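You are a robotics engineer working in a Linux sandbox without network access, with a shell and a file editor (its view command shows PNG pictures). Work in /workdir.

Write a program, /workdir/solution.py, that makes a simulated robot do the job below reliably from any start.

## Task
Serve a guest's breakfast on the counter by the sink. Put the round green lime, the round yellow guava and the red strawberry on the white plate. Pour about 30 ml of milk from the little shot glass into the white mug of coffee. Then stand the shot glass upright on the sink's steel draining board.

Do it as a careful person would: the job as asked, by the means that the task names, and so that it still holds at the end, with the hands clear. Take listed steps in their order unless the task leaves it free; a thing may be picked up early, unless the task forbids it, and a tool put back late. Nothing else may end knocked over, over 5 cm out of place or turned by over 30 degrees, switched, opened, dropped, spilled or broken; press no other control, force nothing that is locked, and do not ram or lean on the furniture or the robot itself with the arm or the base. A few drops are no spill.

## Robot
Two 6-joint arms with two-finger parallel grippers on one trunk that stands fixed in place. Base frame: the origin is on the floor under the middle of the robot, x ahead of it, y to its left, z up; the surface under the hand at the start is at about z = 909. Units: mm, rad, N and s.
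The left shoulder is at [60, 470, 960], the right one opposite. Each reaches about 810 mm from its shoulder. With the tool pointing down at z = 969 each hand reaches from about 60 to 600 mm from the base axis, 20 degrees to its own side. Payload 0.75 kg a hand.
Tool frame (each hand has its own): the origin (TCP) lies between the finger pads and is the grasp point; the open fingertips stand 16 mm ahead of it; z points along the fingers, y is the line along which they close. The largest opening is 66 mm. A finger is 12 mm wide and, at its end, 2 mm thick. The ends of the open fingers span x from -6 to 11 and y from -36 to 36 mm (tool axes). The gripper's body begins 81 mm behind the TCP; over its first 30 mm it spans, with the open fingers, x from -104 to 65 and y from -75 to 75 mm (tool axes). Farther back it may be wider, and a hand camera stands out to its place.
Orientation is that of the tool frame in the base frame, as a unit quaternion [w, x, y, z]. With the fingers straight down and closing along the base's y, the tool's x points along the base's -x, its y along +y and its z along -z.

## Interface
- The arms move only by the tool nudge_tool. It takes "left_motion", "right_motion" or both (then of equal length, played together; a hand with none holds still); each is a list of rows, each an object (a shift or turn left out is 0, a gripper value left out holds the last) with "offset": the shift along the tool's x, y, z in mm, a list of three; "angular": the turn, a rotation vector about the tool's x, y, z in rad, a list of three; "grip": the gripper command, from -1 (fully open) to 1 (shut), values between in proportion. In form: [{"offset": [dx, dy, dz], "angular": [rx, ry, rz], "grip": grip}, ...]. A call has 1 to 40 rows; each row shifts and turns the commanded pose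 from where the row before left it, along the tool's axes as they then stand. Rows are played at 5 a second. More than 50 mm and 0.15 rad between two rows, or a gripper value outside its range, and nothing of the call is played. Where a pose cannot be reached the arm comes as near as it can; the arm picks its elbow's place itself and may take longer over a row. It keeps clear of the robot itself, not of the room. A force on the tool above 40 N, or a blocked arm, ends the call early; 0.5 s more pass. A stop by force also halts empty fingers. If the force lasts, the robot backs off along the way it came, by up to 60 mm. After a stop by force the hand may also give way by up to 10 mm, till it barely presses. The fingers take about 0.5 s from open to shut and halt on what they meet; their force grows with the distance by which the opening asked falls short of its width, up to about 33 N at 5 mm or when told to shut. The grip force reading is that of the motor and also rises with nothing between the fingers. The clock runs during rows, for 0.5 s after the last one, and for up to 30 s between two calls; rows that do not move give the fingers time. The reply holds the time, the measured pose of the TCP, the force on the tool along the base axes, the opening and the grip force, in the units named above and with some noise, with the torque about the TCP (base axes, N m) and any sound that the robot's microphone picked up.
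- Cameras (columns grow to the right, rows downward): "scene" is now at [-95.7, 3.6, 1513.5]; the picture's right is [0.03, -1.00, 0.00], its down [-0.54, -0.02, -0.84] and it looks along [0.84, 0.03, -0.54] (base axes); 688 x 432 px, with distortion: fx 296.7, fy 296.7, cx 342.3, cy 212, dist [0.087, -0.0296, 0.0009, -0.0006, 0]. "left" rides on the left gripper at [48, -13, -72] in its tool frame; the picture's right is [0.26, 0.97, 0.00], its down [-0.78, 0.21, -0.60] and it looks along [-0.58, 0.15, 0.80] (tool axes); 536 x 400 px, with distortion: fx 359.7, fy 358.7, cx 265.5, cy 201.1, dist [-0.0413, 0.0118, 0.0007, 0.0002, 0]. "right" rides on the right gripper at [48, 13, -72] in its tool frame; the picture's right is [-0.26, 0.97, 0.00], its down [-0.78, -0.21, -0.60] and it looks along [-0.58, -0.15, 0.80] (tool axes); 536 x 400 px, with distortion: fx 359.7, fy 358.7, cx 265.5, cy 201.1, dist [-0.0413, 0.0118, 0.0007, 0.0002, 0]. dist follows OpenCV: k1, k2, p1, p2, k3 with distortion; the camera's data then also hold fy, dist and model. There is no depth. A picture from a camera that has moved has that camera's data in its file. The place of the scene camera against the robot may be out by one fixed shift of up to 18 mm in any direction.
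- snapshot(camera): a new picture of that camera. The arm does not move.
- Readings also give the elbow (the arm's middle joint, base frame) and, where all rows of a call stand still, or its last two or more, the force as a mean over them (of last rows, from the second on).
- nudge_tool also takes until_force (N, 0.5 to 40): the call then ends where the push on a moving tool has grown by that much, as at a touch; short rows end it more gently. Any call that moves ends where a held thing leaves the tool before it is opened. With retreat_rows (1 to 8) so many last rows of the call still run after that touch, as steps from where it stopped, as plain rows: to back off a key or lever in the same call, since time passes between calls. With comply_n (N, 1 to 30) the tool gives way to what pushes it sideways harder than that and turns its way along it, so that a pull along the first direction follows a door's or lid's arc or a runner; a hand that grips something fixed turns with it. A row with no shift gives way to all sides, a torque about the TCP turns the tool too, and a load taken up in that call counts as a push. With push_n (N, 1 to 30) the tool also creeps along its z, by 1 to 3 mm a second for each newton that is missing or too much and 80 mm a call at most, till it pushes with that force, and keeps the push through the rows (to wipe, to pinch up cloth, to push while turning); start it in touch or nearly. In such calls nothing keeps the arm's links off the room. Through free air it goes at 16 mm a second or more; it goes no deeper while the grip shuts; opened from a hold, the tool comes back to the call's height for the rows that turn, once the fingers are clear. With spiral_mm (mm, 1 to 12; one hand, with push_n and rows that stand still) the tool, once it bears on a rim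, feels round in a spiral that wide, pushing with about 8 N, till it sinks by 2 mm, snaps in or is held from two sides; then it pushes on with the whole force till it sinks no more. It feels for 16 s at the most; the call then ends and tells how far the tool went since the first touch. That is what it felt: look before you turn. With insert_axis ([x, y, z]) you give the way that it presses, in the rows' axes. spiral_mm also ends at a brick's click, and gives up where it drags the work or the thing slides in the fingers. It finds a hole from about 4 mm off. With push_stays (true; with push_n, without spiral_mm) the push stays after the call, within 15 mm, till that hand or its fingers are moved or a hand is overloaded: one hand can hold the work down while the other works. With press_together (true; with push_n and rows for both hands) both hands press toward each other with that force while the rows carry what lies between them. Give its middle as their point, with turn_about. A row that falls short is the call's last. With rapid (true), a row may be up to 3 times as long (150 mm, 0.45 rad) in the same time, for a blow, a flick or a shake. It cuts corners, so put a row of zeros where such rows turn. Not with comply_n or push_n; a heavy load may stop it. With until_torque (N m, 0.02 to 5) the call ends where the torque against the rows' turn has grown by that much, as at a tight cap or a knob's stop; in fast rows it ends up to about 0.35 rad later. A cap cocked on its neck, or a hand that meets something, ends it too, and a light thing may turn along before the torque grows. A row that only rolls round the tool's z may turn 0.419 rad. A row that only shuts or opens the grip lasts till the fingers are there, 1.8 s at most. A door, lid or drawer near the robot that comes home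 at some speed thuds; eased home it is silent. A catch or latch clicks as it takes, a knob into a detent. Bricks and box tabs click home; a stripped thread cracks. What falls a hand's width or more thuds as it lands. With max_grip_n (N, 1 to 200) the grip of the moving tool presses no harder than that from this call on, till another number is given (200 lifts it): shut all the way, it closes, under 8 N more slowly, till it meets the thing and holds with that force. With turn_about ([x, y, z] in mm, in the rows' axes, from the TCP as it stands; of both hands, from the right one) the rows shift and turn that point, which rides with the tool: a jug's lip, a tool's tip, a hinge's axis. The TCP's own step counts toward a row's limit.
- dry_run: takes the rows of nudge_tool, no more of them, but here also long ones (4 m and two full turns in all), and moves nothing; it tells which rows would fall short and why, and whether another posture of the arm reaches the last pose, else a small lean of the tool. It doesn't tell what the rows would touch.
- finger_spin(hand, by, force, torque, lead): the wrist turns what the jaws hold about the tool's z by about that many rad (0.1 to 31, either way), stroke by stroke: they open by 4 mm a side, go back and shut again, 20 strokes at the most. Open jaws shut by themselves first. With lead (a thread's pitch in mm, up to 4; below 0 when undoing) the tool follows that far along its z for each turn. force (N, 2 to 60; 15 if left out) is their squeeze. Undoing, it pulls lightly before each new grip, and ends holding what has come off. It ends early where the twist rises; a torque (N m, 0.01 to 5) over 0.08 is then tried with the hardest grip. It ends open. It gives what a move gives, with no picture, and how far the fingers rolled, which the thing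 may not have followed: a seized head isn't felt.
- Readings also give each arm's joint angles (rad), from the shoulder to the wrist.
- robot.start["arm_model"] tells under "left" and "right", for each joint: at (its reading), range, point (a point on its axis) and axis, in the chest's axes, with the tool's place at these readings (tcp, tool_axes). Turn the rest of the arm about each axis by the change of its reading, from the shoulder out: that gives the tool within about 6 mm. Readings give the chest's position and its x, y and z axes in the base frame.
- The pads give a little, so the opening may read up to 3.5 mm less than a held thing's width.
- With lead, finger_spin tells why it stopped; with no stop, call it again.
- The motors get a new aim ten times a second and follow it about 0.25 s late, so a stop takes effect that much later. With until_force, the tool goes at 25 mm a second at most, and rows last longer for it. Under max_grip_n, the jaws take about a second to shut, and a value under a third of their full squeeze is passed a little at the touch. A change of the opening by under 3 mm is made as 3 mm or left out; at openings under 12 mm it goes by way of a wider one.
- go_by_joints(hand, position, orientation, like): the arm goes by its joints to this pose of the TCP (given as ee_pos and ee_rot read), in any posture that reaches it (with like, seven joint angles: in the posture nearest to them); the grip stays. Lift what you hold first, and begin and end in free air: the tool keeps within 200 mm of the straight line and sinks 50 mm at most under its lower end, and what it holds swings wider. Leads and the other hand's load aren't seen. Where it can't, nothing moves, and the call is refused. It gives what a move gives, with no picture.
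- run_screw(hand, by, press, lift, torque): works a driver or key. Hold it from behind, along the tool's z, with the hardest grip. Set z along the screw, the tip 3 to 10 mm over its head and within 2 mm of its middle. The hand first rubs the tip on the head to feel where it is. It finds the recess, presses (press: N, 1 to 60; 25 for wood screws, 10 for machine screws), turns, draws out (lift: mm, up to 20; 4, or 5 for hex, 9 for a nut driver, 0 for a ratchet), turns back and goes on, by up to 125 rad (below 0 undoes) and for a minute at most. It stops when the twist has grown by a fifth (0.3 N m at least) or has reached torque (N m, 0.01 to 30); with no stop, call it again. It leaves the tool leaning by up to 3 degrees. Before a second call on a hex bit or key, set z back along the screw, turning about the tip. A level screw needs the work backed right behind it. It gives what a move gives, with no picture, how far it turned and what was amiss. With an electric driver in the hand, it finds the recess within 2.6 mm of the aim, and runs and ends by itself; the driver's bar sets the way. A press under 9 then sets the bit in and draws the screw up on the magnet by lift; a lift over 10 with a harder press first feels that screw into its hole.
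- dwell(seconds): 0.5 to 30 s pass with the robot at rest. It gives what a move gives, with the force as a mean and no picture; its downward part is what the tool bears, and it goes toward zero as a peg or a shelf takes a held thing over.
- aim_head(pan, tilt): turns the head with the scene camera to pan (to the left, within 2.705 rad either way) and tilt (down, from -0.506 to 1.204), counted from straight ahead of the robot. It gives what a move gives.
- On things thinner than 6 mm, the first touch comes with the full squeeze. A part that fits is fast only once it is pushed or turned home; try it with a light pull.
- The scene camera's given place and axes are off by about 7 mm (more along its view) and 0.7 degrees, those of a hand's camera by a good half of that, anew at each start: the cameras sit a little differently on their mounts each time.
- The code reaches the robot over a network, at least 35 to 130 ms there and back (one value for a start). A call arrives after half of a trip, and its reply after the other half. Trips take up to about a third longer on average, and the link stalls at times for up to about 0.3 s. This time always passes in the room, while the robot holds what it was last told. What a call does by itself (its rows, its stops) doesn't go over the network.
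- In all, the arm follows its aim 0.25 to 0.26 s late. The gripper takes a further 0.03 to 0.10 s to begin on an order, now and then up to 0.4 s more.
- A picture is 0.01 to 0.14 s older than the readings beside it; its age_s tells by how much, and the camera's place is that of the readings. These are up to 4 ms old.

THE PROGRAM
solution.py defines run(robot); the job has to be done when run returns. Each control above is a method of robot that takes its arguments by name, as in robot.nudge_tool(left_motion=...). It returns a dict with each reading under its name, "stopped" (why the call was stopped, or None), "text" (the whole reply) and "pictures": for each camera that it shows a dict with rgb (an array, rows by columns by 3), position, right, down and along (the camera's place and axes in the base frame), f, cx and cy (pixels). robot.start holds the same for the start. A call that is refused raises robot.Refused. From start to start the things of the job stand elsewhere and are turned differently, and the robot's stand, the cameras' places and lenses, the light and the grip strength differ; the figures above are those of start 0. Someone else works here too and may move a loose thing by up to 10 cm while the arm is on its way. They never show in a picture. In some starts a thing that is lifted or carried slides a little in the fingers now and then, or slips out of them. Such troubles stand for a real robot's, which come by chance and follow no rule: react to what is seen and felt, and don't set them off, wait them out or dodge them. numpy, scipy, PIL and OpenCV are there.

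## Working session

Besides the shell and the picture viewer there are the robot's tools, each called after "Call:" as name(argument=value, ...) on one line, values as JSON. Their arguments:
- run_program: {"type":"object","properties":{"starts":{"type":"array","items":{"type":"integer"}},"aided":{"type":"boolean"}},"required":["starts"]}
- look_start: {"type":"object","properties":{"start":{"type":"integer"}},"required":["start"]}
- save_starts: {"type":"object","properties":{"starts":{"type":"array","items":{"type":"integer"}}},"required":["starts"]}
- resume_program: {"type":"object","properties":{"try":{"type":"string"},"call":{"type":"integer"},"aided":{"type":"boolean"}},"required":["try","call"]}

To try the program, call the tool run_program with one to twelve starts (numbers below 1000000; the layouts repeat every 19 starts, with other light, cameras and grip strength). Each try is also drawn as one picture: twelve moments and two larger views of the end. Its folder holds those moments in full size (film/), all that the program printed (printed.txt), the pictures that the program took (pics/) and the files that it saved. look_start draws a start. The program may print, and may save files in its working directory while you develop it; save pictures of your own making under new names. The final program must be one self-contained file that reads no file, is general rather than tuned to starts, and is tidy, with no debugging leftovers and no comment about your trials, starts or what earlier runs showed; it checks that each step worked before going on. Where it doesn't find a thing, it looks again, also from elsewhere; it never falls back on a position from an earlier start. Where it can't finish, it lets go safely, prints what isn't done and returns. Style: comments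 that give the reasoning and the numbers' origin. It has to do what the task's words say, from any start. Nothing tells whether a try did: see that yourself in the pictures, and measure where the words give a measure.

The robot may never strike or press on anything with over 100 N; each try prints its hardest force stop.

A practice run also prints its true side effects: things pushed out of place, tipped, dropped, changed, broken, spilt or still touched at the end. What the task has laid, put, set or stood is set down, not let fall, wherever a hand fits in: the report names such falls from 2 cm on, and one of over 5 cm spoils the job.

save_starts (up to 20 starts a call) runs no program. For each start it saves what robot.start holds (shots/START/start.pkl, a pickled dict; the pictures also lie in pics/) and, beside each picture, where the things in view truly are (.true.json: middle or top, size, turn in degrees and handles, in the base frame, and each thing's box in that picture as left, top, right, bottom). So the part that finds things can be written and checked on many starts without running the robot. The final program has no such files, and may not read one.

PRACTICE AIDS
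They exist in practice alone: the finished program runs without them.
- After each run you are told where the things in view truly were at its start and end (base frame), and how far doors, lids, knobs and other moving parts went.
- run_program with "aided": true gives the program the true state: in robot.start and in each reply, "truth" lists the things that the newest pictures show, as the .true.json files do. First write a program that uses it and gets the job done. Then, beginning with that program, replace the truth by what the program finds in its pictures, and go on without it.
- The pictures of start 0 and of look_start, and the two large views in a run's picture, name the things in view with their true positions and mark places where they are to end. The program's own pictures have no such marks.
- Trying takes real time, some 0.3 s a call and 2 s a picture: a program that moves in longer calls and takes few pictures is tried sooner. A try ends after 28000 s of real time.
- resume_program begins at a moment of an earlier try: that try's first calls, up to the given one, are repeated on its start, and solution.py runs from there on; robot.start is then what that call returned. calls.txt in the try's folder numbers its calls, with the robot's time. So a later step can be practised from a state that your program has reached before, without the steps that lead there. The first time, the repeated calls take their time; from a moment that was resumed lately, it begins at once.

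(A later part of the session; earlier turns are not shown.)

```bash
cd /workdir; cat dev/p3.py dev/p4.py
```

```text
# ---------------------------------------------------------------------------------------------
# Measuring things in a hand camera's picture

def best_fit(score, spread):
    """The parameters round zero that score best, and their score.

    Random trials, thickest near zero; the best 60 breed the next round with less scatter, while
    the edges that `score(trials, reach)` compares narrow from 3 px to 1.5 px.
    """
    rng = np.random.default_rng(0)
    spread = np.array(spread, float)
    trials = rng.normal(size=(4000, len(spread))) * spread * rng.uniform(0.1, 1.2, (4000, 1))
    for i, reach in enumerate((3.0, 3.0, 2.5, 2.0, 2.0, 1.5, 1.5, 1.5)):
        scores = score(trials, reach)
        ranks = np.argsort(0.004 * ((trials / spread) ** 2).sum(axis=1) - scores)[:60]
        best, value = trials[ranks[0]], float(scores[ranks[0]])
        parents = trials[ranks]
        scatter = 0.25 * 0.65 ** i * np.cov(parents.T) + np.diag((0.15 * 0.6 ** i * spread) ** 2)
        children = np.repeat(parents, 19, axis=0)
        trials = np.vstack([parents, children + rng.multivariate_normal(0 * spread, scatter, len(children))])
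    return best, value


def path(corners, n):
    """A polyline with n pieces between each two corners."""
    return np.vstack([corners[:1]] + [line(a, b, n + 1)[1:] for a, b in zip(corners, corners[1:])])


def glass_radius(height):
    return GLASS_FOOT + (GLASS_RIM - GLASS_FOOT) * height / GLASS_HEIGHT


class CloseUp(View):
    """A hand camera's picture, with the pose (tcp, hand) that the hand had."""

    def __init__(self, picture, tcp, hand, shift=(0, 0, 0), white=WHITE):
        super().__init__(picture, hand @ shift, white)
        self.tcp, self.hand = tcp, hand
        self.blurred = {}

    def across(self, curves, reach, places=(-1, 1)):
        """(light, red, yellow) beside each piece of each curve, from its left to its right."""
        if reach not in self.blurred:
            colour = np.dstack([self.light, self.red, self.yellow])
            self.blurred[reach] = cv2.GaussianBlur(colour, (0, 0), 0.5 * reach)
        pixels = self.project(curves)
        middles = (pixels[:, 1:] + pixels[:, :-1]) / 2
        step = reach * unit(np.diff(pixels, axis=1) + 1e-9)[..., ::-1] * (-1, 1)
        return [sample(self.blurred[reach], middles + place * step) for place in places]

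    def edge(self, curves, reach, brighter=0):
        """0 to 1 for each curve: how much of it lies on an edge; with `brighter`, only on one where
        its right (1) or its left (-1) is the brighter side.

        A step of 12 % in light counts as half an edge. Neighbours are averaged first, so that
        print and grain, whose steps change sign, cancel. Outside the picture a curve counts half.
        """
        left, right = self.across(curves, reach)
        steps = right - left
        steps = (steps[:, 1:] + steps[:, :-1]) / 2
        size = np.linalg.norm(steps, axis=-1) * (brighter * steps[..., 0] >= 0)
        return np.nan_to_num(size / (size + 0.12), nan=0.45).mean(axis=1)

    def thin_line(self, curves, reach):
        """0 to 1 for each curve: how much of it lies on a thin line, dark or bright."""
        left, middle, right = [c[..., 0] for c in self.across(curves, reach, (-1.5, 0, 1.5))]
        depth = np.abs(middle - np.clip(middle, np.minimum(left, right), np.maximum(left, right)))
        return row_means(depth / (depth + 0.15 / reach), 0.1)

    def camera_white(self, opening):
        """This camera's white, with the fingers' inner faces for a grey card."""
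        faces = [(FINGER_FACE + (0, opening / 2, 0)) * (1, side, 1) for side in (1, -1)]
        left, right = [self.outline(self.tcp + face @ self.hand.T) for face in faces]
        cast = np.median(self.rgb[left | right], axis=0) / FINGER_GREY + 1
        return WHITE * np.clip(cast / cast[1], 0.85, 1.15)

    def camera_shift(self, opening):
        """Where the camera really sits (tool axes), from the outlines of the open fingertips."""
        def score(shifts, reach):
            total = 0.0
            for side in (1, -1):
                tip = (path(FINGERTIP, 6) + (0, opening / 2, 0)) * (1, side, 1)
                left, right = self.across(self.tcp + (tip - shifts[:, None]) @ self.hand.T, reach)
                total += row_means(np.tanh(side * (right - left)[..., 0])) / 2
            return total
        return best_fit(score, (4.0, 4.0, 4.0))

    def glass_score(self, feet, axes, reach, filled):
        """How well glasses with these feet and axes, with milk up to `filled`, fit the picture."""
        def placed(points):
            return self.facing(feet, points, axes)
        # The outline is where the rays graze the wall, a little to the camera's side of its middle.
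        graze = math.degrees(math.acos(GLASS_RIM / apart(self.eye, feet[0])))
        sides = [self.edge(placed(np.vstack([arc(glass_radius(z) - 0.6, z, a, a, 1)
                                             for z in np.linspace(GLASS_FLOOR, 66, 13)])), reach)
                 for a in (graze, -graze)]
        floor = self.edge(placed(arc(glass_radius(GLASS_FLOOR) - 0.6, GLASS_FLOOR, -70, 70, 13)), reach, -1)
        near, far = [self.thin_line(placed(arc(GLASS_RIM - 0.6, GLASS_HEIGHT, a - 70, a + 70, 15)), reach)
                     for a in (0, 180)]
        milk = np.vstack([arc(glass_radius(z), z, -50, 50, 5)
                          for z in np.linspace(GLASS_FLOOR + 4, max(filled - 4, GLASS_FLOOR + 5), 5)])
        pixels = self.project(placed(milk))
        tint = np.hypot(sample(self.red, pixels) - 0.04, sample(self.yellow, pixels) - 0.08)
        plain = row_means(ramp(tint, 0.30, 0.15) * ramp(sample(self.light, pixels), -1.8, -1.2), 0.95)
        return (sides[0] + sides[1] + np.minimum(*sides) + 1.5 * floor + near + 0.7 * far) / 6.2 * plain

    def glass(self, foot, axis, spread, filled):
        """Foot, axis and score of the best fitting glass near this one.

        `spread` is how far it may lie ahead, aside and along its axis (mm), and by how much it may
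        be tipped ahead and aside (rad), about the TCP: the hand is off, or the glass swings in it.
        """
        ahead = unit(np.cross(self.hand[:, 1], axis))
        frame = np.stack([ahead, np.cross(axis, ahead), axis])

        def poses(trials):
            tips = Rotation.from_rotvec(trials[:, 3:] @ frame[[1, 0]])
            return self.tcp + tips.apply(foot - self.tcp + trials[:, :3] @ frame), tips.apply(axis)
        best, value = best_fit(lambda trials, reach: self.glass_score(*poses(trials), reach, filled), spread)
        feet, axes = poses(best[None])
        return feet[0], axes[0], value

    def level_scores(self, foot, axis):
        """Heights on the glass, and for each 0 to 1: how much of its near side is a sharp edge."""
        heights = np.arange(GLASS_FLOOR + 2, GLASS_HEIGHT, 0.25)
        arcs = np.array([self.facing(foot[None], arc(glass_radius(z) - 0.6, z, -70, 70, 29), axis)[0]
                         for z in heights])
        left, right = self.across(arcs, 2.0)
        steps = right - left
        # Less the steps 1.5 mm above and below, which takes out the fingers' soft shadows.
        steps = steps[12:-12] - (steps[6:-18] + steps[18:-6]) / 2
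        size = np.linalg.norm((steps[:, 1:] + steps[:, :-1]) / 2, axis=-1)
        return heights[12:-12], row_means(size / (size + 0.08))

    def milk_level(self, foot, axis):
        """Height of the milk in this glass, or None: the lowest sharp edge above the plain white.

        The milk's side scores under 0.4 and its edge from 0.5 up; above it anything may show through.
        """
        heights, scores = self.level_scores(foot, axis)
        sharp = scores > max(0.45, 0.7 * scores.max())
        if not sharp.any():
            return None
        first = int(np.argmax(sharp))
        return float(heights[first + np.argmax(scores[first:first + 10])])

    def fruit(self, name, foot, floor):
        """Foot and long way of the fruit nearest to `foot`, lying `floor` above the counter, or None."""
        length, width, height = FRUITS[name]
        found = []
        for outline in blobs(fruit_colour(self, name), 7):
            rays = self.rays(cv2.convexHull(outline)[:, 0])
            ray = unit(rays.mean(axis=0))
            side = unit(np.cross(ray, self.hand[:, 0]))
            plane = np.stack([side, np.cross(ray, side)], axis=1)
            m = cv2.moments((rays @ plane / (rays @ ray)[:, None]).astype(np.float32) * 1000)
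            if m["m00"] <= 0:
                continue
            ray = unit(ray + plane @ (m["m10"], m["m01"]) / m["m00"] / 1000)
            middle = self.at_height(ray, COUNTER + floor + height / 2)
            size = 2 * math.sqrt(m["m00"] / math.pi) / 1000 * np.linalg.norm(middle - self.eye)
            angle = math.atan2(2 * m["mu11"], m["mu20"] - m["mu02"]) / 2
            along = plane @ (math.cos(angle), math.sin(angle))
            if 0.6 * width < size < 1.3 * length:
                found.append((on_counter(middle), heading_of(along - ray * along[2] / ray[2]), size))
        return min(found, key=lambda f: apart(f[0], foot), default=None)

# ---------------------------------------------------------------------------------------------
# The arms. A pose is (tcp, hand): the TCP's place and the tool's axes as columns.

SHOULDERS = {"left": np.array([60.0, 470.0, 960.0]), "right": np.array([60.0, -470.0, 960.0])}
UPPER_ARM, FOREARM, WRIST_TO_TCP = 305.9, 300.0, 200.0        # from robot.start["arm_model"]
WIDEST = 66.0
PAD = np.array([3.0, 0.0, 0.0])       # the pads' middle in the tool frame, as FINGERTIP shows


def angles_of(side, pose):
    """Waist, shoulder, elbow, forearm roll, wrist bend and wrist roll; zero is straight up."""
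    tcp, hand = pose
    wrist = tcp - WRIST_TO_TCP * hand[:, 2] - SHOULDERS[side]
    elbow = math.acos(np.clip((wrist @ wrist - UPPER_ARM ** 2 - FOREARM ** 2)
                              / (2 * UPPER_ARM * FOREARM), -1, 1))
    shoulder = (math.atan2(math.hypot(*wrist[:2]), wrist[2])
                - math.atan2(FOREARM * math.sin(elbow), UPPER_ARM + FOREARM * math.cos(elbow)))
    waist = heading_of(wrist)
    rest = (turn(waist * UP) @ turn((0, shoulder + elbow, 0))).T @ hand
    return np.array([waist, shoulder, elbow, math.atan2(rest[1, 2], rest[0, 2]),
                     math.acos(np.clip(rest[2, 2], -1, 1)), math.atan2(rest[2, 1], -rest[2, 0])])


def pose_of(side, angles):
    upper = turn(angles[0] * UP) @ turn((0, angles[1], 0))
    fore = upper @ turn((0, angles[2], 0))
    hand = fore @ Rotation.from_euler("ZYZ", angles[3:]).as_matrix()
    return SHOULDERS[side] + UPPER_ARM * upper[:, 2] + FOREARM * fore[:, 2] + WRIST_TO_TCP * hand[:, 2], hand


def strain(side, poses):
    """How far (rad) the worst pose lies outside of where the arm works well; 0 is inside.

    The limits keep 0.15 rad or more from the joints' ends, a stretched elbow and a straight wrist.
    """
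    angles = np.array([angles_of(side, pose) for pose in poses])
    low, high = (-2.0, -1.4, 0.35, -1.9, 0.2, -2.85), (2.0, 1.25, 2.7, 1.9, 2.05, 2.85)
    return float(np.maximum(np.maximum(low - angles, angles - high), 0).max())


def shifted(pose, by):
    return pose[0] + by, pose[1]


def between(poses, step, swing):
    """Poses along the straight lines through `poses`, at most `step` mm and `swing` rad apart."""
    result = []
    for (a, hand_a), (b, hand_b) in zip(poses, poses[1:]):
        rotation = turn_of(hand_a.T @ hand_b)
        n = max(1, math.ceil(max(np.linalg.norm(b - a) / step, np.linalg.norm(rotation) / swing)))
        result += [(a + (b - a) * i / n, hand_a @ turn(rotation * i / n)) for i in range(1, n + 1)]
    return result


def hand_balls(opening):
    """Balls (x, y, z, radius) that fill the hand in its tool frame, measured in pictures of it."""
    finger = [(3, 1, 10, 7), (3, 3, -4, 9)] + [
        (s * x, y, z, r) for s in (1, -1)
        for x, y, z, r in ((8, 7, -20, 10), (17, 11, -38, 13), (24, 14, -58, 15), (18, 14, -75, 16))]
    balls = [(x, s * (opening / 2 + y), z, r) for x, y, z, r in finger for s in (1, -1)]
    balls += [(x, y, -100, 21) for x in (14, -14) for y in (-55, -20, 20, 55)]      # the rail
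    balls += [(56, 13, -80, 15), (56, -13, -80, 15), (-82, 0, -105, 30), (-50, 0, -112, 22)]   # camera, bracket
    return np.array(balls + [(0, 0, -140, 36), (0, 0, -175, 36)], float)


class Arm:
    """One arm, moved in absolute poses although the robot takes only steps."""

    def __init__(self, robot, side):
        self.robot, self.side = robot, side
        self.shoulder = SHOULDERS[side]
        # Up beside the counter, where the hand hides nothing from the scene camera.
        self.home = self.shoulder + (240, 0, 200), tool_axes(0.0, math.pi / 2)
        self.camera_shift, self.camera_fit = np.zeros(3), 0.0
        self.load = np.zeros((0, 4))          # balls that fill the held thing, in the tool frame
        self.read(robot.start)
        self.restart(self.pose)
        self.lost = True                      # the robot's own aim for this arm is not known yet
        self.white = CloseUp(robot.start["pictures"][side], *self.pose).camera_white(self.opening)

    def read(self, reply):
        w, x, y, z = reply[f"{self.side}_ee_rot"]
        self.pose = np.array(reply[f"{self.side}_ee_pos"], float), Rotation.from_quat((x, y, z, w)).as_matrix()
        self.opening = reply[f"{self.side}_opening"]
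        self.joints = list(reply[f"{self.side}_joint angles"])

    def restart(self, pose):
        self.goal = self.asked = pose         # where it is meant to be, and what the robot was told
        self.drag = np.zeros(6)               # each joint's last sense of turning, -1 to 1

    def heading_to(self, point):
        return heading_of(point - self.shoulder)

    def balls(self):
        return np.vstack([hand_balls(self.opening), self.load])

    def call(self, control, **arguments):
        try:
            reply = getattr(self.robot, control)(**arguments)
        except self.robot.Refused as refusal:
            self.restart(self.pose)
            self.lost = True
            raise Trouble(f"the {self.side} arm refused a move: {refusal}") from refusal
        self.read(reply)
        if reply["stopped"]:
            self.restart(self.pose)           # after a stop the robot's own aim is only about here
            self.lost = True
            raise Trouble(f"the {self.side} arm stopped: {reply['stopped']}")

    def regain(self):
        """In free air: makes the robot's aim known again, by the one absolute move, to where it is."""
        if self.lost:
            x, y, z, w = Rotation.from_matrix(self.goal[1]).as_quat()
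            self.call("go_by_joints", hand=self.side, position=self.goal[0].tolist(),
                      orientation=[w, x, y, z], like=self.joints)
            self.restart(self.goal)
            self.lost = False

    def lead(self, pose):
        """How far each joint is told beyond its goal, to make up for most of its friction.

        The joints lag little on their way down. Lifting, the shoulder lags by 0.0045 degrees for each
        mm of reach and the elbow by one degree; the wrist lags by 0.3 either way.
        """
        rising = np.array([0.1, 0.05, 0.1, 0.0, 0.3, 0.0])
        falling = np.array([-0.1, -0.0045 * apart(pose[0], self.shoulder), -0.9, 0.0, -0.3, 0.0])
        return np.radians(falling + (rising - falling) * (self.drag + 1) / 2)

    def play(self, poses, **options):
        rows = []
        for tcp, hand in between([self.asked, *poses], 49.0, 0.149):      # the robot's limits for a row
            rows.append({"offset": ((tcp - self.asked[0]) @ self.asked[1]).tolist(),
                         "angular": turn_of(self.asked[1].T @ hand).tolist()})
            self.asked = tcp, hand
        for first in range(0, len(rows), 40):
            self.call("nudge_tool", **{f"{self.side}_motion": rows[first:first + 40]}, **options)

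    def move(self, *poses, step=30.0, swing=0.12):
        """Through the poses in straight lines, with `step` mm and `swing` rad a row at the most."""
        told = []
        before = angles_of(self.side, self.goal)
        for pose in between([self.goal, *poses], step, swing):
            angles = angles_of(self.side, pose)
            # A joint takes up its friction over the first half degree after it turns round.
            self.drag = np.clip(self.drag + (angles - before) / math.radians(0.25), -1, 1)
            told.append(pose_of(self.side, angles + self.lead(pose)))
            before = angles
        self.goal = poses[-1]
        self.play(told)

    def settle(self, within=2.0):
        """Adds each joint's remaining error to its command till the TCP reads near the goal."""
        for _ in range(5):
            if np.linalg.norm(self.pose[0] - self.goal[0]) < within:
                break
            error = angles_of(self.side, self.goal) - angles_of(self.side, self.pose)
            self.play([pose_of(self.side, angles_of(self.side, self.asked) + error)])

    def grip(self, opening, force=200):
        self.call("nudge_tool", max_grip_n=force,
                  **{f"{self.side}_motion": [{"grip": float(np.clip(1 - 2 * opening / WIDEST, -1, 1))}]})

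    def release(self, opening=WIDEST):
        self.grip(opening)
        self.load = self.load[:0]

    def wait(self, seconds):
        self.call("dwell", seconds=seconds)

    def picture(self):
        return self.robot.snapshot(camera=self.side)["pictures"][self.side]

    def look(self):
        """A close-up by the hand's camera. With open fingers it also refines the camera's place."""
        picture = self.picture()
        if self.opening > WIDEST - 3:
            shift, fit = CloseUp(picture, *self.pose).camera_shift(self.opening)
            if fit > self.camera_fit:
                self.camera_shift, self.camera_fit = shift, fit
        return CloseUp(picture, *self.pose, self.camera_shift, self.white)


# ---------------------------------------------------------------------------------------------
# What stands on the counter, and the ways round it

class Room:
    def __init__(self):
        self.at = {}                  # name: foot, on the counter
        self.handle = []              # headings where the mug's handle may be
        self.bottles = []
        self.clutter = None           # distances on the cells of Scene.clutter
        self.clutter_shift = np.zeros(3)

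    def shift(self, by):
        self.at = {name: foot + by for name, foot in self.at.items()}
        self.bottles = [foot + by for foot in self.bottles]
        self.clutter_shift = self.clutter_shift + by

    def on_plate(self, foot, margin=0.0):
        return "plate" in self.at and apart(foot, self.at["plate"]) < PLATE_RADIUS - margin

    def floor(self, foot):
        """Height above the counter of what a fruit would lie on here. The plate's rim is a cone."""
        if not self.on_plate(foot):
            return 0.0
        return float(np.interp(apart(foot, self.at["plate"]), (PLATE_FLAT, PLATE_RADIUS),
                               (PLATE_FLOOR, PLATE_HEIGHT)))

    def posts(self, without=()):
        """Everything as upright cylinders: (foot, radius, height)."""
        posts = [(foot, *size) for foot in self.bottles
                 for size in ((BOTTLE_RADIUS, 195.0), (18.0, BOTTLE_HEIGHT))]
        for name, foot in self.at.items():
            if name in without:
                continue
            if name in FRUITS:
                posts.append((foot, FRUITS[name][0] / 2, FRUITS[name][2] + self.floor(foot)))
            elif name == "plate":
                posts.append((foot, PLATE_RADIUS, PLATE_HEIGHT))
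            elif name == "glass":
                posts.append((foot, GLASS_RIM, GLASS_HEIGHT))
            elif name == "mug":
                posts.append((foot, MUG_RADIUS, MUG_HEIGHT))
                posts += [(foot + (HANDLE_REACH - 12) * level(h), 10.0, HANDLE_TOP) for h in self.handle]
        return posts

    def gaps(self, balls, poses, without=(), clutter=True):
        """For each pose, the least room between the balls (tool frame) and anything else."""
        points = np.array([tcp + balls[:, :3] @ hand.T for tcp, hand in poses])
        posts = np.array([(*foot[:2], radius, height) for foot, radius, height in self.posts(without)])
        beside = np.linalg.norm(points[..., None, :2] - posts[:, :2], axis=-1) - posts[:, 2]
        above = points[..., 2:] - COUNTER - posts[:, 3]
        if clutter:
            cells = ((points - self.clutter_shift)[..., :2] - (WORK_X[0], WORK_Y[0])) / 4.0
            away = np.nan_to_num(sample(self.clutter, cells[..., ::-1]), nan=100.0)
            beside = np.dstack([beside, away])
            above = np.dstack([above, points[..., 2] - COUNTER - CLUTTER_HEIGHT])
        distance = (np.hypot(np.maximum(beside, 0), np.maximum(above, 0))
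                    + np.minimum(np.maximum(beside, above), 0))
        return (distance.min(axis=2) - balls[:, 3]).min(axis=1)

    def travel(self, arm, goal, room=20.0, without=(), step=30.0):
        """Moves the hand to the goal by the lowest way that leaves `room` round it and its load."""
        start, balls = arm.goal, arm.balls()
        clutter = arm.side == "right"         # the left hand works over the steel, which is flat
        middle = (start[0] + goal[0]) / 2, start[1] @ turn(turn_of(start[1].T @ goal[1]) / 2)
        inward = -level(arm.heading_to(middle[0]))
        ways = [[goal]]
        for rise in (0.0, 15.0, 30.0, 50.0, 80.0, 120.0, 170.0):
            top = max(start[0][2], goal[0][2]) + rise
            first, halfway, last = [shifted(pose, (top - pose[0][2]) * UP) for pose in (start, middle, goal)]
            ways += [[first, shifted(halfway, aside), last, goal]
                     for aside in (0.0, 50 * inward, -50 * inward, 100 * inward)]
        # The ends themselves may be tighter than that.
        room = min(room, self.gaps(balls, [start, goal], without, clutter).min() - 2)
        best, most = None, -math.inf
        for way in ways:
            poses = between([start, *way], 15.0, 0.15)
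            gap = self.gaps(balls, poses, without, clutter).min() - 200 * strain(arm.side, poses[::3])
            if gap > most:
                best, most = way, gap
            if gap >= room:
                break
        if most < min(room, 0.0):
            raise Trouble(f"the {arm.side} hand has no free way")
        arm.move(*best, step=step)
```

```bash
cd /workdir; cat dev/p5.py
```

```text
# ---------------------------------------------------------------------------------------------
# Looking over the counter

class Lookout:
    """Keeps the room up to date from the scene camera, and learns how far that camera is off."""

    HEAD = ((0.0, 0.75), (0.3, 0.55), (-0.3, 0.95))       # pan and tilt; the first centres the counter

    def __init__(self, robot, room, left, right):
        self.robot, self.room, self.left, self.right = robot, room, left, right
        self.scale_shift = None       # along the camera's view, from the plate's seeming size
        self.level_shift = np.zeros(3)            # over the counter, from what the hands measure
        self.not_glass = []
        self.trust_anew()

    def trust_anew(self):
        """Counts all that is known of the camera's error as one vote, beside those to come."""
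        self.votes = [self.level_shift]

    def measured(self, name, foot):
        """Takes a hand camera's place for a thing, and moves all else by the error that it shows."""
        error = on_counter(foot) - self.room.at[name]
        if np.linalg.norm(error) < 35:        # a larger one is no camera's: the thing was moved
            self.votes.append(self.level_shift + error)
            change = np.median(self.votes, axis=0) - self.level_shift
            self.level_shift = self.level_shift + change
            self.room.shift(change)
        self.room.at[name] = on_counter(foot)

    def scene(self, hidden=()):
        picture = self.robot.snapshot(camera="scene")["pictures"]["scene"]
        if self.scale_shift is None:
            scene = Scene(picture)
            plate = scene.things().get("plate")
            if plate is None:
                return scene
            too_high = (scene.eye[2] - COUNTER - PLATE_HEIGHT) * (1 - PLATE_SEEMS / scene.plate_rim(plate)[1])
            self.scale_shift = np.clip(too_high, -35, 35) * np.array([0.8, 0.0, -1.0])
        return Scene(picture, self.scale_shift + self.level_shift, hidden)

    def past(self, arm):
        """A scene picture in which the arm's hand and load are marked as hiding what is behind."""
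        balls = arm.balls()
        return self.scene(np.c_[arm.pose[0] + balls[:, :3] @ arm.pose[1].T, balls[:, 3]])

    def park(self, arm):
        if np.linalg.norm(arm.goal[0] - arm.home[0]) > 5:
            if self.room.clutter is None:     # at the start both hands are high above everything
                arm.move(arm.home)
            else:
                self.room.travel(arm, arm.home, room=30.0, step=45.0)
        arm.regain()

    def survey(self, *wanted):
        """Finds everything anew with the hands parked, and looks on while a wanted thing is missing."""
        room, found = self.room, {}
        self.park(self.left)
        self.park(self.right)
        for pan, tilt in self.HEAD:
            self.robot.aim_head(pan=pan, tilt=tilt)
            scene = self.scene()
            things = scene.things(self.not_glass)
            if not found:
                room.bottles = scene.bottles()
                known = [(foot, FRUITS[name][0] / 2 + 2, FRUITS[name][2])
                         for name, foot in things.items() if name in FRUITS]
                known += [(things["plate"], PLATE_RADIUS + 3, PLATE_HEIGHT)] if "plate" in things else []
                room.clutter, room.clutter_shift = scene.clutter(known), np.zeros(3)
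            if "mug" in things and "mug" not in found:
                room.handle = scene.handle(things["mug"])
            room.at = found = {**things, **found}
            if all(name in found for name in wanted):
                return
        self.robot.aim_head(pan=self.HEAD[0][0], tilt=self.HEAD[0][1])
        self.search_from_above([name for name in wanted if name in FRUITS])

    def search_from_above(self, fruits):
        """Looks behind things for fruit, with the right hand's camera along the counter's front edge."""
        room, arm = self.room, self.right
        for y in (-130.0, -370.0, -610.0):
            if all(name in room.at for name in fruits):
                break
            room.travel(arm, (np.array([230.0, y, 1200.0]), arm.home[1]), step=45.0)
            room.at = {**Scene(arm.picture(), white=arm.white).fruits(room.at.get("plate")), **room.at}


# ---------------------------------------------------------------------------------------------
# The fruit

class FruitServer:
    GRIP = {"lime": 6, "guava": 6, "strawberry": 4}      # N; soft food keeps a dent from 7 on
    # Where each goes on the plate, in degrees: the first farthest from the incoming hand, and the
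    # small one in front, where the others do not hide it.
    PLACE = {"lime": 95, "guava": -25, "strawberry": -145}
    SPREAD = 33.0                     # from the plate's middle: 57 mm between two fruits' middles
    CARRY = PLATE_HEIGHT + 15         # the fruit's underside on the way: it has not far to fall
    # The two looks on the way down, from the grasp in tool axes: both have the fruit in mid-picture.
    FAR, NEAR = np.array([60.0, 12.0, -100.0]), np.array([25.0, 0.0, -50.0])
    TRIES = 5

    def __init__(self, arm, room, lookout):
        self.arm, self.room, self.lookout = arm, room, lookout

    def missing(self):
        """The fruits that the last look has not shown well inside the plate's rim."""
        return [name for name in FRUITS
                if name not in self.room.at or not self.room.on_plate(self.room.at[name], 25.0)]

    def serve(self):
        """Serves fruit by fruit, with a look over the counter before each and after the last."""
        tries = dict.fromkeys(FRUITS, 0)
        while True:
            self.lookout.survey("plate", *FRUITS)
            to_do = [name for name in self.missing() if name in self.room.at and tries[name] < self.TRIES]
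            if not to_do or "plate" not in self.room.at:
                return
            name = to_do[0]
            tries[name] += 1
            try:
                self.pick(name)
                self.place(name)
            except Trouble as trouble:
                print(f"Looking for the {name} again: {trouble}.")
                self.let_go()

    def let_go(self):
        """Lowers what the hand may still hold as far as there is room, and draws the open hand back."""
        arm, room = self.arm, self.room
        if len(arm.load) and arm.opening > 15:
            spot = arm.goal[0] + arm.goal[1] @ arm.load[0, :3]
            poses = [self.held_over(spot, arm.goal[1], room.floor(spot) + h) for h in range(3, 150, 6)]
            arm.move(poses[int(np.argmax(room.gaps(arm.balls(), poses, ["plate"]) > 0))], step=10.0)
        arm.release()
        arm.move(shifted(arm.goal, 20 * UP - 50 * arm.goal[1][:, 2]), step=15.0)
        arm.regain()
        arm.wait(2.0)                 # what has slipped comes to rest

    def hands(self, spot):
        """Ways to point the hand at a spot, each with its cost: plumb and straight out is best."""
        for pitch in np.radians((90, 75, 62)):
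            for swing in np.radians(range(-90, 91, 15)):
                yield (tool_axes(self.arm.heading_to(spot) + swing, pitch),
                       2 * abs(swing) + 8 * (math.pi / 2 - pitch))

    def grasp(self, name, hand):
        """The fruit's middle goes 3 mm ahead of the TCP, or so far that the tips clear the counter by 5."""
        foot, half = self.room.at[name], FRUITS[name][2] / 2
        middle = on_counter(foot, self.room.floor(foot) + half)
        return middle - hand @ (PAD + (0, 0, max(3.0, 21 - half))), hand

    def choose_grasp(self, name, long_way=None):
        """The hand's axes that keep 15 mm from the neighbours and close across the fruit's long way.

        The costs count in mm of missing room.
        """
        foot, (length, width, _) = self.room.at[name], FRUITS[name]
        without = [name, "plate"] if self.room.on_plate(foot) else [name]

        def cost(hand, awkward):
            pose = self.grasp(name, hand)
            poses = [pose, shifted(pose, -25 * hand[:, 2]), shifted(pose, hand @ self.NEAR)]
            gap = self.room.gaps(hand_balls(WIDEST), poses, without).min()
            skew = 0 if long_way is None else (hand[:, 1] @ level(long_way)) ** 2
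            return (awkward + max(15 - gap, 0) + 60 * (length / width - 1) * skew
                    + 300 * strain(self.arm.side, poses + [shifted(pose, 45 * UP)]))
        return min(self.hands(foot), key=lambda way: cost(*way))[0]

    def sight(self, name, within):
        """Measures the fruit's place anew with the hand's camera. Returns its long way."""
        foot = self.room.at[name]
        seen = self.arm.look().fruit(name, foot, self.room.floor(foot))
        if seen is None or apart(seen[0], foot) > within:
            raise Trouble("it is not where it was")
        self.room.at[name] = seen[0]
        return seen[1]

    def pick(self, name):
        """Closes in by three looks; each leaves an error of about a tenth of its distance."""
        arm, room = self.arm, self.room
        from_afar = room.at[name]
        hand = self.choose_grasp(name)
        room.travel(arm, shifted(self.grasp(name, hand), hand @ self.FAR), step=45.0)
        hand = self.choose_grasp(name, self.sight(name, 60.0))
        room.travel(arm, shifted(self.grasp(name, hand), hand @ self.NEAR), room=8.0)
        self.sight(name, 25.0)
        arm.move(shifted(self.grasp(name, hand), -32 * hand[:, 2]), self.grasp(name, hand), step=12.0)
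        for _ in range(3):
            arm.settle()
            self.sight(name, 15.0)
            if apart(self.grasp(name, hand)[0], arm.pose[0]) < 3.5:
                break
            arm.move(self.grasp(name, hand), step=5.0)
        foot, room.at[name] = room.at[name], from_afar
        self.lookout.measured(name, foot)
        arm.grip(0.0, self.GRIP[name])
        self.check_hold(name)
        half = FRUITS[name][2] / 2
        middle = (on_counter(foot, room.floor(foot) + half) - arm.pose[0]) @ arm.pose[1]
        arm.load = np.array([[middle[0], 0.0, middle[2], half]])
        del room.at[name]

    def check_hold(self, name):
        """The opening must suit the fruit: the pads give by 3.5 mm, and its ends are narrower."""
        length, width, _ = FRUITS[name]
        if not width - 11 < self.arm.opening < length + 4:
            raise Trouble(f"the fingers are {self.arm.opening:.0f} mm apart")

    def sag(self, name):
        """How much lower than at the grasp the held fruit seems to the hand's camera."""
        arm = self.arm
        middle = arm.pose[0] + arm.pose[1] @ arm.load[0, :3]
        view = arm.look()
        seen = view.fruit(name, middle, middle[2] - COUNTER - arm.load[0, 3])
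        if seen is None:
            return 0.0
        # A lower fruit lies on a steeper ray, which comes down to the old height nearer to the camera.
        return (apart(view.eye, middle) / apart(view.eye, seen[0]) - 1) * (view.eye[2] - middle[2])

    def held_over(self, spot, hand, height):
        """The pose that holds the fruit with its underside this high above the spot."""
        return on_counter(spot, height + self.arm.load[0, 3]) - hand @ self.arm.load[0, :3], hand

    def choose_place(self, name):
        """The spot on the plate and the hand's axes that leave the opening fingers 8 mm of room."""
        arm, plate = self.arm, self.room.at["plate"]
        balls = np.vstack([hand_balls(arm.opening + 12), arm.load + (0, 0, 0, 3)])
        ways = []
        for swing in (0, 30, -30, 60, -60, 90, -90, 120, -120, 180):
            spot = plate + self.SPREAD * level(math.radians(self.PLACE[name] + swing))
            for hand, awkward in self.hands(spot):
                poses = [self.held_over(spot, hand, h) for h in (PLATE_FLOOR, self.CARRY)]
                gap = self.room.gaps(balls, poses, ["plate"]).min()
                rolling = 3 * np.linalg.norm(turn_of(arm.goal[1].T @ hand))
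                ways.append((awkward + rolling + abs(swing) / 10 + 2 * max(8 - gap, 0)
                             + 300 * strain(arm.side, poses), spot, hand))
        return min(ways, key=lambda way: way[0])[1:]

    def carry_to_plate(self, name):
        """Brings the fruit over its spot, and sees that the plate is still under it."""
        arm, room = self.arm, self.room
        lifted = arm.goal
        for _ in range(4):
            self.check_hold(name)
            spot, hand = self.choose_place(name)
            room.travel(arm, self.held_over(spot, hand, self.CARRY), room=10.0)
            plate = self.lookout.past(arm).plate(room.at["plate"][0] - 150)
            if plate is not None and apart(plate, room.at["plate"]) < 15:
                return spot, hand
            room.travel(arm, lifted, room=10.0)       # out of the way of a clear look
            scene = self.lookout.past(arm)
            plate = scene.plate(room.at["plate"][0] - 150)
            if plate is None:
                break
            room.at["plate"] = scene.plate_rim(plate)[0]
            room.at.update({other: foot for other, foot in scene.fruits(plate).items() if other != name})
        raise Trouble("the plate is not where it was")

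    def place(self, name):
        arm, room = self.arm, self.room
        arm.move(shifted(arm.goal, self.CARRY * UP), step=12.0)
        spot, hand = self.carry_to_plate(name)
        slid = float(np.clip(self.sag(name), 0.0, 15.0))
        self.check_hold(name)
        # 3 mm of air: the hand's height is not known better, and a press would dent the fruit.
        arm.move(self.held_over(spot, hand, PLATE_FLOOR + 3 + slid), step=10.0)
        arm.settle(3.0)
        arm.release(arm.opening + 12)
        room.at[name] = spot
        arm.move(shifted(arm.goal, -55 * hand[:, 2]), step=15.0)
        arm.grip(WIDEST)


# ---------------------------------------------------------------------------------------------
# The milk

def milk_up_to(height):
    """Millilitres in the upright glass: a cone's frustum."""
    a, b = glass_radius(GLASS_FLOOR) - GLASS_WALL, glass_radius(height) - GLASS_WALL
    return math.pi * (height - GLASS_FLOOR) * (a * a + a * b + b * b) / 3000


def milk_kept_at(tilt):
    """Millilitres that the tilted glass holds below its lip, summed over slices across its axis."""
    z = np.linspace(GLASS_FLOOR, GLASS_HEIGHT, 200)
    r = glass_radius(z) - GLASS_WALL
    dry = np.clip((r[-1] - (GLASS_HEIGHT - z) / math.tan(tilt)) / r, -1, 1)
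    return float(np.mean(r * r * (np.arccos(dry) - dry * np.sqrt(1 - dry * dry)))) * (z[-1] - z[0]) / 1000


def tilt_that_keeps(ml):
    tilts = np.radians(np.arange(88.0, 1.0, -1.0))
    return float(np.interp(ml, [milk_kept_at(t) for t in tilts], tilts))


def evenly(poses, swing):
    """Poses along `poses`, as few as keep each turn between them within `swing`, equally spaced."""
    turns = np.cumsum([0.0] + [np.linalg.norm(turn_of(a[1].T @ b[1])) for a, b in zip(poses, poses[1:])])
    result = []
    for angle in np.linspace(0, turns[-1], math.ceil(turns[-1] / swing) + 1):
< truncated lines 302-311 >
...)          # of the fingers; the hand's camera then looks level at the glass
    GRIP_HEIGHT, GRIP = 40.0, 20      # mm above the foot, where the camera sees all the milk; N
    HOVER = MUG_HEIGHT + 25           # the foot's height over the mug between pours
    FIT = 0.5                         # a glass fits with 0.55 to 0.75, other white things with less
    TRIES = 8

    def __init__(self, arm, room, lookout):
        self.arm, self.room, self.lookout = arm, room, lookout
        self.foot = self.axis = None  # of the held glass, in the tool frame
        self.plumb_error, self.height_error = np.zeros(3), 0.0
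        self.picked_at = self.let_go_at = None
        self.full = self.left = None  # ml in the glass at first and now
        self.style = None             # of pouring: see `tilted`
        self.last_tilt, self.tilt_error = None, math.radians(1)    # the milk heaps up a little at the lip
        self.tipping = self.stands = False

    def poured(self):
        return 0.0 if self.full is None else self.full - self.left

    def serve(self):
        """Picks, pours and stands the glass, going on from where it is after each trouble."""
        for tries_left in range(self.TRIES, 0, -1):
            try:
                if self.foot is None:
                    self.pick()
                if tries_left > 2:    # the last tries are kept for standing the glass, poured or not
                    self.pour()
                return self.stand(self.choose_spot())
            except Trouble as trouble:
                print(f"Trying again with the glass: {trouble}.")
                self.recover()
        if self.foot is not None:
            self.stand(self.picked_at)
            self.stands = False

    def recover(self):
        """Rights the glass at once if the hand still has it; else draws the open hand back."""
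        arm = self.arm
        heading = heading_of(arm.goal[1][:, 2])
        if self.foot is not None:
            foot = arm.goal[0] + arm.goal[1] @ self.foot
            if self.holds():
                height = self.HOVER if self.tipping else foot[2] - COUNTER + self.height_error + 15
                arm.move(self.upright(foot, height, heading), swing=0.149)
                return arm.regain()
            self.foot, self.let_go_at = None, on_counter(foot)
        arm.release()
        arm.move(self.drawn_back(arm.goal, 60), step=12.0)
        arm.regain()

    # Picking it up

    def grasp(self, foot, heading):
        hand = tool_axes(heading, self.PITCH)
        return foot + self.GRIP_HEIGHT * UP - hand @ PAD, hand

    @staticmethod
    def drawn_back(pose, by):
        """The hand comes and goes on a slope of 30 degrees, which keeps the whole glass in view."""
        return shifted(pose, by * (0.5 * UP - 0.87 * level(heading_of(pose[1][:, 2]))))

    def choose_heading(self, foot):
        """The heading, as straight out from the shoulder as may be, that leaves the hand 25 mm of room."""
        def cost(swing):
            pose = self.grasp(foot, self.arm.heading_to(foot) + swing)
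            poses = [self.drawn_back(pose, by) for by in range(0, 126, 25)]
            gap = self.room.gaps(hand_balls(WIDEST), poses, ["glass"], False).min()
            return (8 * abs(swing) + max(25 - gap, 0)
                    + 300 * strain(self.arm.side, poses + [shifted(pose, 110 * UP)]))
        return self.arm.heading_to(foot) + min(np.radians(range(-80, 81, 10)), key=cost)

    def sight(self, foot, spread):
        """Measures the standing glass, within about `spread` of this foot: its foot, axis and level."""
        view = self.arm.look()
        seen, axis, fit = view.glass(foot, UP, spread, 50.0 if self.full is None else 22.0)
        if fit < self.FIT or apart(seen, foot) > 3 * spread:
            raise Trouble("it is not where it was")
        return seen, axis, view.milk_level(seen, axis)

    def find(self):
        """Brings the hand before the glass, with the fingertips still above its rim."""
        room, lookout = self.room, self.lookout
        if self.let_go_at is not None:
            room.at["glass"], self.let_go_at = self.let_go_at, None
        else:
            lookout.survey("mug", "glass", "board")
        unseen = [name for name in ("mug", "glass", "board") if name not in room.at]
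        if unseen:
            lookout.not_glass.clear()
            raise Trouble(f"the {unseen[0]} does not show")
        foot = room.at["glass"]
        lookout.not_glass = [*lookout.not_glass[-1:], foot]       # till the hand's camera has seen it
        heading = self.choose_heading(foot)
        room.travel(self.arm, self.drawn_back(self.grasp(foot, heading), 125), step=45.0)
        foot = self.sight(foot, 14.0)[0]
        lookout.not_glass.clear()
        return foot, heading

    def pick(self):
        arm, room = self.arm, self.room
        foot, heading = self.find()
        arm.move(self.drawn_back(self.grasp(foot, heading), 50), step=15.0)
        foot = self.sight(foot, 7.0)[0]
        for _ in range(3):
            arm.move(self.grasp(foot, heading), step=10.0)
            arm.settle()
            foot, axis, height = self.sight(foot, 4.0)
            if np.linalg.norm(self.grasp(foot, heading)[0] - arm.pose[0]) < 4.0:
                break
        if height is None:
            raise Trouble("the milk's level does not show")
        self.left = milk_up_to(height)
        self.full = self.full or self.left
        self.lookout.trust_anew()     # this hand's own error counts for half from here on
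        self.lookout.measured("glass", foot)
        self.picked_at = room.at.pop("glass")
        arm.grip(0.0, self.GRIP)
        self.foot, self.axis = (foot - arm.pose[0]) @ arm.pose[1], axis @ arm.pose[1]
        self.check_hold(0.0)
        # While it stands on the counter its true pose is known, and with it what the hand is off by.
        self.plumb_error = (UP - arm.pose[1] @ self.axis) @ arm.pose[1]
        self.height_error = COUNTER - (arm.pose[0] + arm.pose[1] @ self.foot)[2]
        arm.move(shifted(arm.goal, 25 * UP), step=8.0)

    def holds(self):
        return 27 < self.arm.opening < 42     # 33 to 40 mm of glass, less what the pads give

    def check_hold(self, noise=4.0):
        """Measures how the glass sits in the fingers, and notes a change of more than `noise` mm.

        Returns the milk's level, or None.
        """
        arm = self.arm
        if not self.holds():
            raise Trouble(f"the fingers are {arm.opening:.0f} mm apart")
        view, (tcp, hand) = arm.look(), arm.pose
        foot, axis, fit = view.glass(tcp + hand @ self.foot, hand @ self.axis, 1.2, 22.0, slide=6.0)
        if fit > self.FIT and np.linalg.norm((foot - tcp) @ hand - self.foot) > noise:
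            self.foot, self.axis = (foot - tcp) @ hand, axis @ hand
        arm.load = np.array([(*(self.foot + h * self.axis), GLASS_RIM) for h in (17, 40, 63)])
        return view.milk_level(foot, axis) if fit > self.FIT else None

    # Pouring

    def upright(self, spot, height, heading):
        """The pose that holds the glass plumb with its foot this high above the spot."""
        hand = tool_axes(heading, self.PITCH)
        hand = turn(np.cross(hand @ unit(self.axis + self.plumb_error), UP)) @ hand
        return on_counter(spot, height - self.height_error) - hand @ self.foot, hand

    def tilted(self, style, tilt, gap=18.0):
        """The pose that holds the glass at this tilt with its lip over the mug, `gap` clear of the rim.

        The style is the hand's heading, the sense in which its wrist rolls, and by how much it nods
        first. The roll does most of the work, as that joint alone turns briskly with the lip at rest.
        """
        heading, sense, nod = style
        mug, axis = self.room.at["mug"], unit(self.axis + self.plumb_error)
        nod = min(np.clip(nod, -tilt, tilt), math.radians(88) - tilt)     # the roll must be able to finish
        hand = turn(nod * np.cross(UP, level(heading))) @ self.upright(mug, 0.0, heading)[1]

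        def beyond(roll):
            return math.cos(tilt) - (hand @ turn((0, 0, sense * roll)) @ axis)[2]
        if beyond(0.0) < 0:
            hand = hand @ turn((0, 0, sense * (brentq(beyond, 0.0, 2.8) if beyond(2.8) > 0 else 2.8)))
        up = hand @ axis
        way = level(heading_of(up) if tilt > 0.01 else heading)
        # The lip goes past the mug's middle, since the first milk runs back along the steep wall.
        past = float(np.interp(math.degrees(tilt), (45, 70), (14.0, 5.0)))
        cos, sin = math.cos(tilt), max(math.sin(tilt), 0.01)
        # Either the foot is over the rim, or it hangs outside and the wall must clear the rim.
        height = min(GLASS_HEIGHT * cos + gap, ((MUG_RADIUS + past) * cos + gap) / sin)
        lip = on_counter(mug, MUG_HEIGHT + height - self.height_error) + past * way
        top = lip - GLASS_RIM * (cos * way - sin * UP)
        return top - GLASS_HEIGHT * up - hand @ self.foot, hand

    def choose_style(self):
        """The style that the arm reaches with ease and that keeps 35 mm from the bottles."""
        arm, mug = self.arm, self.room.at["mug"]

        def cost(style):
            heading, sense, nod = style
            poses = [self.tilted(style, tilt) for tilt in np.radians((0, 15, 30, 50, 65, 80))]
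            gap = self.room.gaps(arm.balls(), poses, ["mug"], False).min()
            return (15 * abs(heading - arm.heading_to(mug)) + 3 * (sense < 0) - 20 * nod
                    + max(35 - gap, 0) + 300 * strain(arm.side, poses))
        return min(((arm.heading_to(mug) + swing, sense, nod) for swing in np.radians(range(-30, 31, 10))
                    for sense in (1, -1) for nod in np.radians((5, -5, -15))), key=cost)

    def hover(self):
        """Brings the glass upright over the mug, and sees that the mug is still under it."""
        arm, room = self.arm, self.room
        for _ in range(4):
            self.style = self.style or self.choose_style()
            room.travel(arm, self.upright(room.at["mug"], self.HOVER, self.style[0]), room=15.0, step=15.0)
            arm.settle(4.0)
            self.check_hold()
            mug = self.lookout.past(arm).mug()
            if mug is not None and apart(mug, room.at["mug"]) < 10:
                return
            if mug is None:           # out of the way of a clear look
                aside = self.upright(room.at["board"], self.HOVER, arm.heading_to(room.at["board"]))
                room.travel(arm, aside, room=15.0, step=15.0)
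                mug = self.lookout.past(arm).mug()
            if mug is None:
                break
            room.at["mug"], self.style = mug, None
        raise Trouble("the mug is not where it was")

    def tip(self, tilt):
        """Tips the glass and rights it, nearly as fast as rows may turn: a slow stream clings."""
        arm, tilts = self.arm, np.linspace(0.0, tilt, 30)
        self.tipping = True
        arm.move(*evenly([self.tilted(self.style, t) for t in tilts], 0.135), swing=0.149)
        arm.wait(0.8)                 # the stream runs dry
        back = evenly([self.tilted(self.style, t, gap=22.0) for t in tilts[::-1]], 0.135)
        arm.move(*back[1:], self.upright(self.room.at["mug"], self.HOVER, self.style[0]), swing=0.149)
        self.tipping = False
        arm.wait(1.0)                 # the milk comes to rest

    def pour(self):
        """Pours by tilt, which sets what stays in the glass, and reads the level after each pour.

        The hand may be 4 degrees off, or 4 ml, so the first pour aims 3 ml short. What it leaves
        tells the tilt's error, and the next makes up the rest.
        """
        for _ in range(4):
            if self.last_tilt is not None:
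                height = self.check_hold()
                if height is None or milk_up_to(height) > self.left + 2:
                    raise Trouble("the milk's level does not show")
                self.left = milk_up_to(height)
                self.tilt_error = float(np.clip(self.last_tilt - tilt_that_keeps(self.left), -0.1, 0.17))
            if self.poured() > self.WANTED - self.CLOSE_ENOUGH:
                return
            self.hover()
            short = 3.0 if self.last_tilt is None else 0.0
            self.last_tilt = tilt_that_keeps(self.full - self.WANTED + short) + self.tilt_error
            self.tip(self.last_tilt)

    # Standing it

    def choose_spot(self):
        """The board's middle, or up to 40 mm from it where a neighbour stands too near."""
        def cost(spot):
            pose = self.grasp(spot, self.choose_heading(spot))
            gap = self.room.gaps(np.vstack([hand_balls(WIDEST), self.arm.load]), [pose], clutter=False)[0]
            return max(30 - gap, 0) + apart(spot, self.room.at["board"]) / 4
        return min((self.room.at["board"] + (x, y, 0) for x in (0, -40, 40) for y in (0, -25, 25)), key=cost)

    def stand(self, spot):
        arm, room = self.arm, self.room
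        heading = self.choose_heading(spot)
        room.travel(arm, self.upright(spot, 25.0, heading), step=20.0)
        self.check_hold()
        arm.move(self.upright(spot, 7.0, heading), step=6.0)
        arm.settle()
        # The force reading drowns in friction, but the soft arm stops sinking when the foot touches.
        for _ in range(6):
            before = arm.pose[0][2]
            arm.move(shifted(arm.goal, -3 * UP))
            if before - arm.pose[0][2] < 1.0:
                break
        foot = arm.pose[0] + arm.pose[1] @ self.foot
        arm.release(arm.opening + 8)  # a little first: the glass settles between the fingers
        self.foot, self.let_go_at, room.at["glass"] = None, on_counter(foot), on_counter(foot)
        arm.grip(WIDEST)
        arm.move(self.drawn_back(arm.goal, 80), step=12.0)
        self.sight(foot, 7.0)
        self.stands = True


# ---------------------------------------------------------------------------------------------

def run(robot):
    room = Room()
    left, right = Arm(robot, "left"), Arm(robot, "right")
    lookout = Lookout(robot, room, left, right)
    fruit, milk = FruitServer(right, room, lookout), MilkServer(left, room, lookout)
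    # The second round of the fruit parks both hands and sees that the plate is still as it should be.
    for step in (fruit.serve, milk.serve, fruit.serve):
        try:
            step()
        except Trouble as trouble:
            print(f"Giving up a step: {trouble}.")
    not_done = [f"the {name} is not seen on the plate" for name in fruit.missing()]
    if abs(milk.poured() - milk.WANTED) > 2 * milk.CLOSE_ENOUGH:
        not_done.append(f"{milk.poured():.0f} ml of milk are poured, not {milk.WANTED:.0f}")
    if not milk.stands:
        not_done.append("the glass is not seen standing on the draining board")
    if not_done:
        print("Not done: " + "; ".join(not_done) + ".")
    else:
        print(f"Breakfast is served, with {milk.poured():.0f} ml of milk in the coffee.")
```

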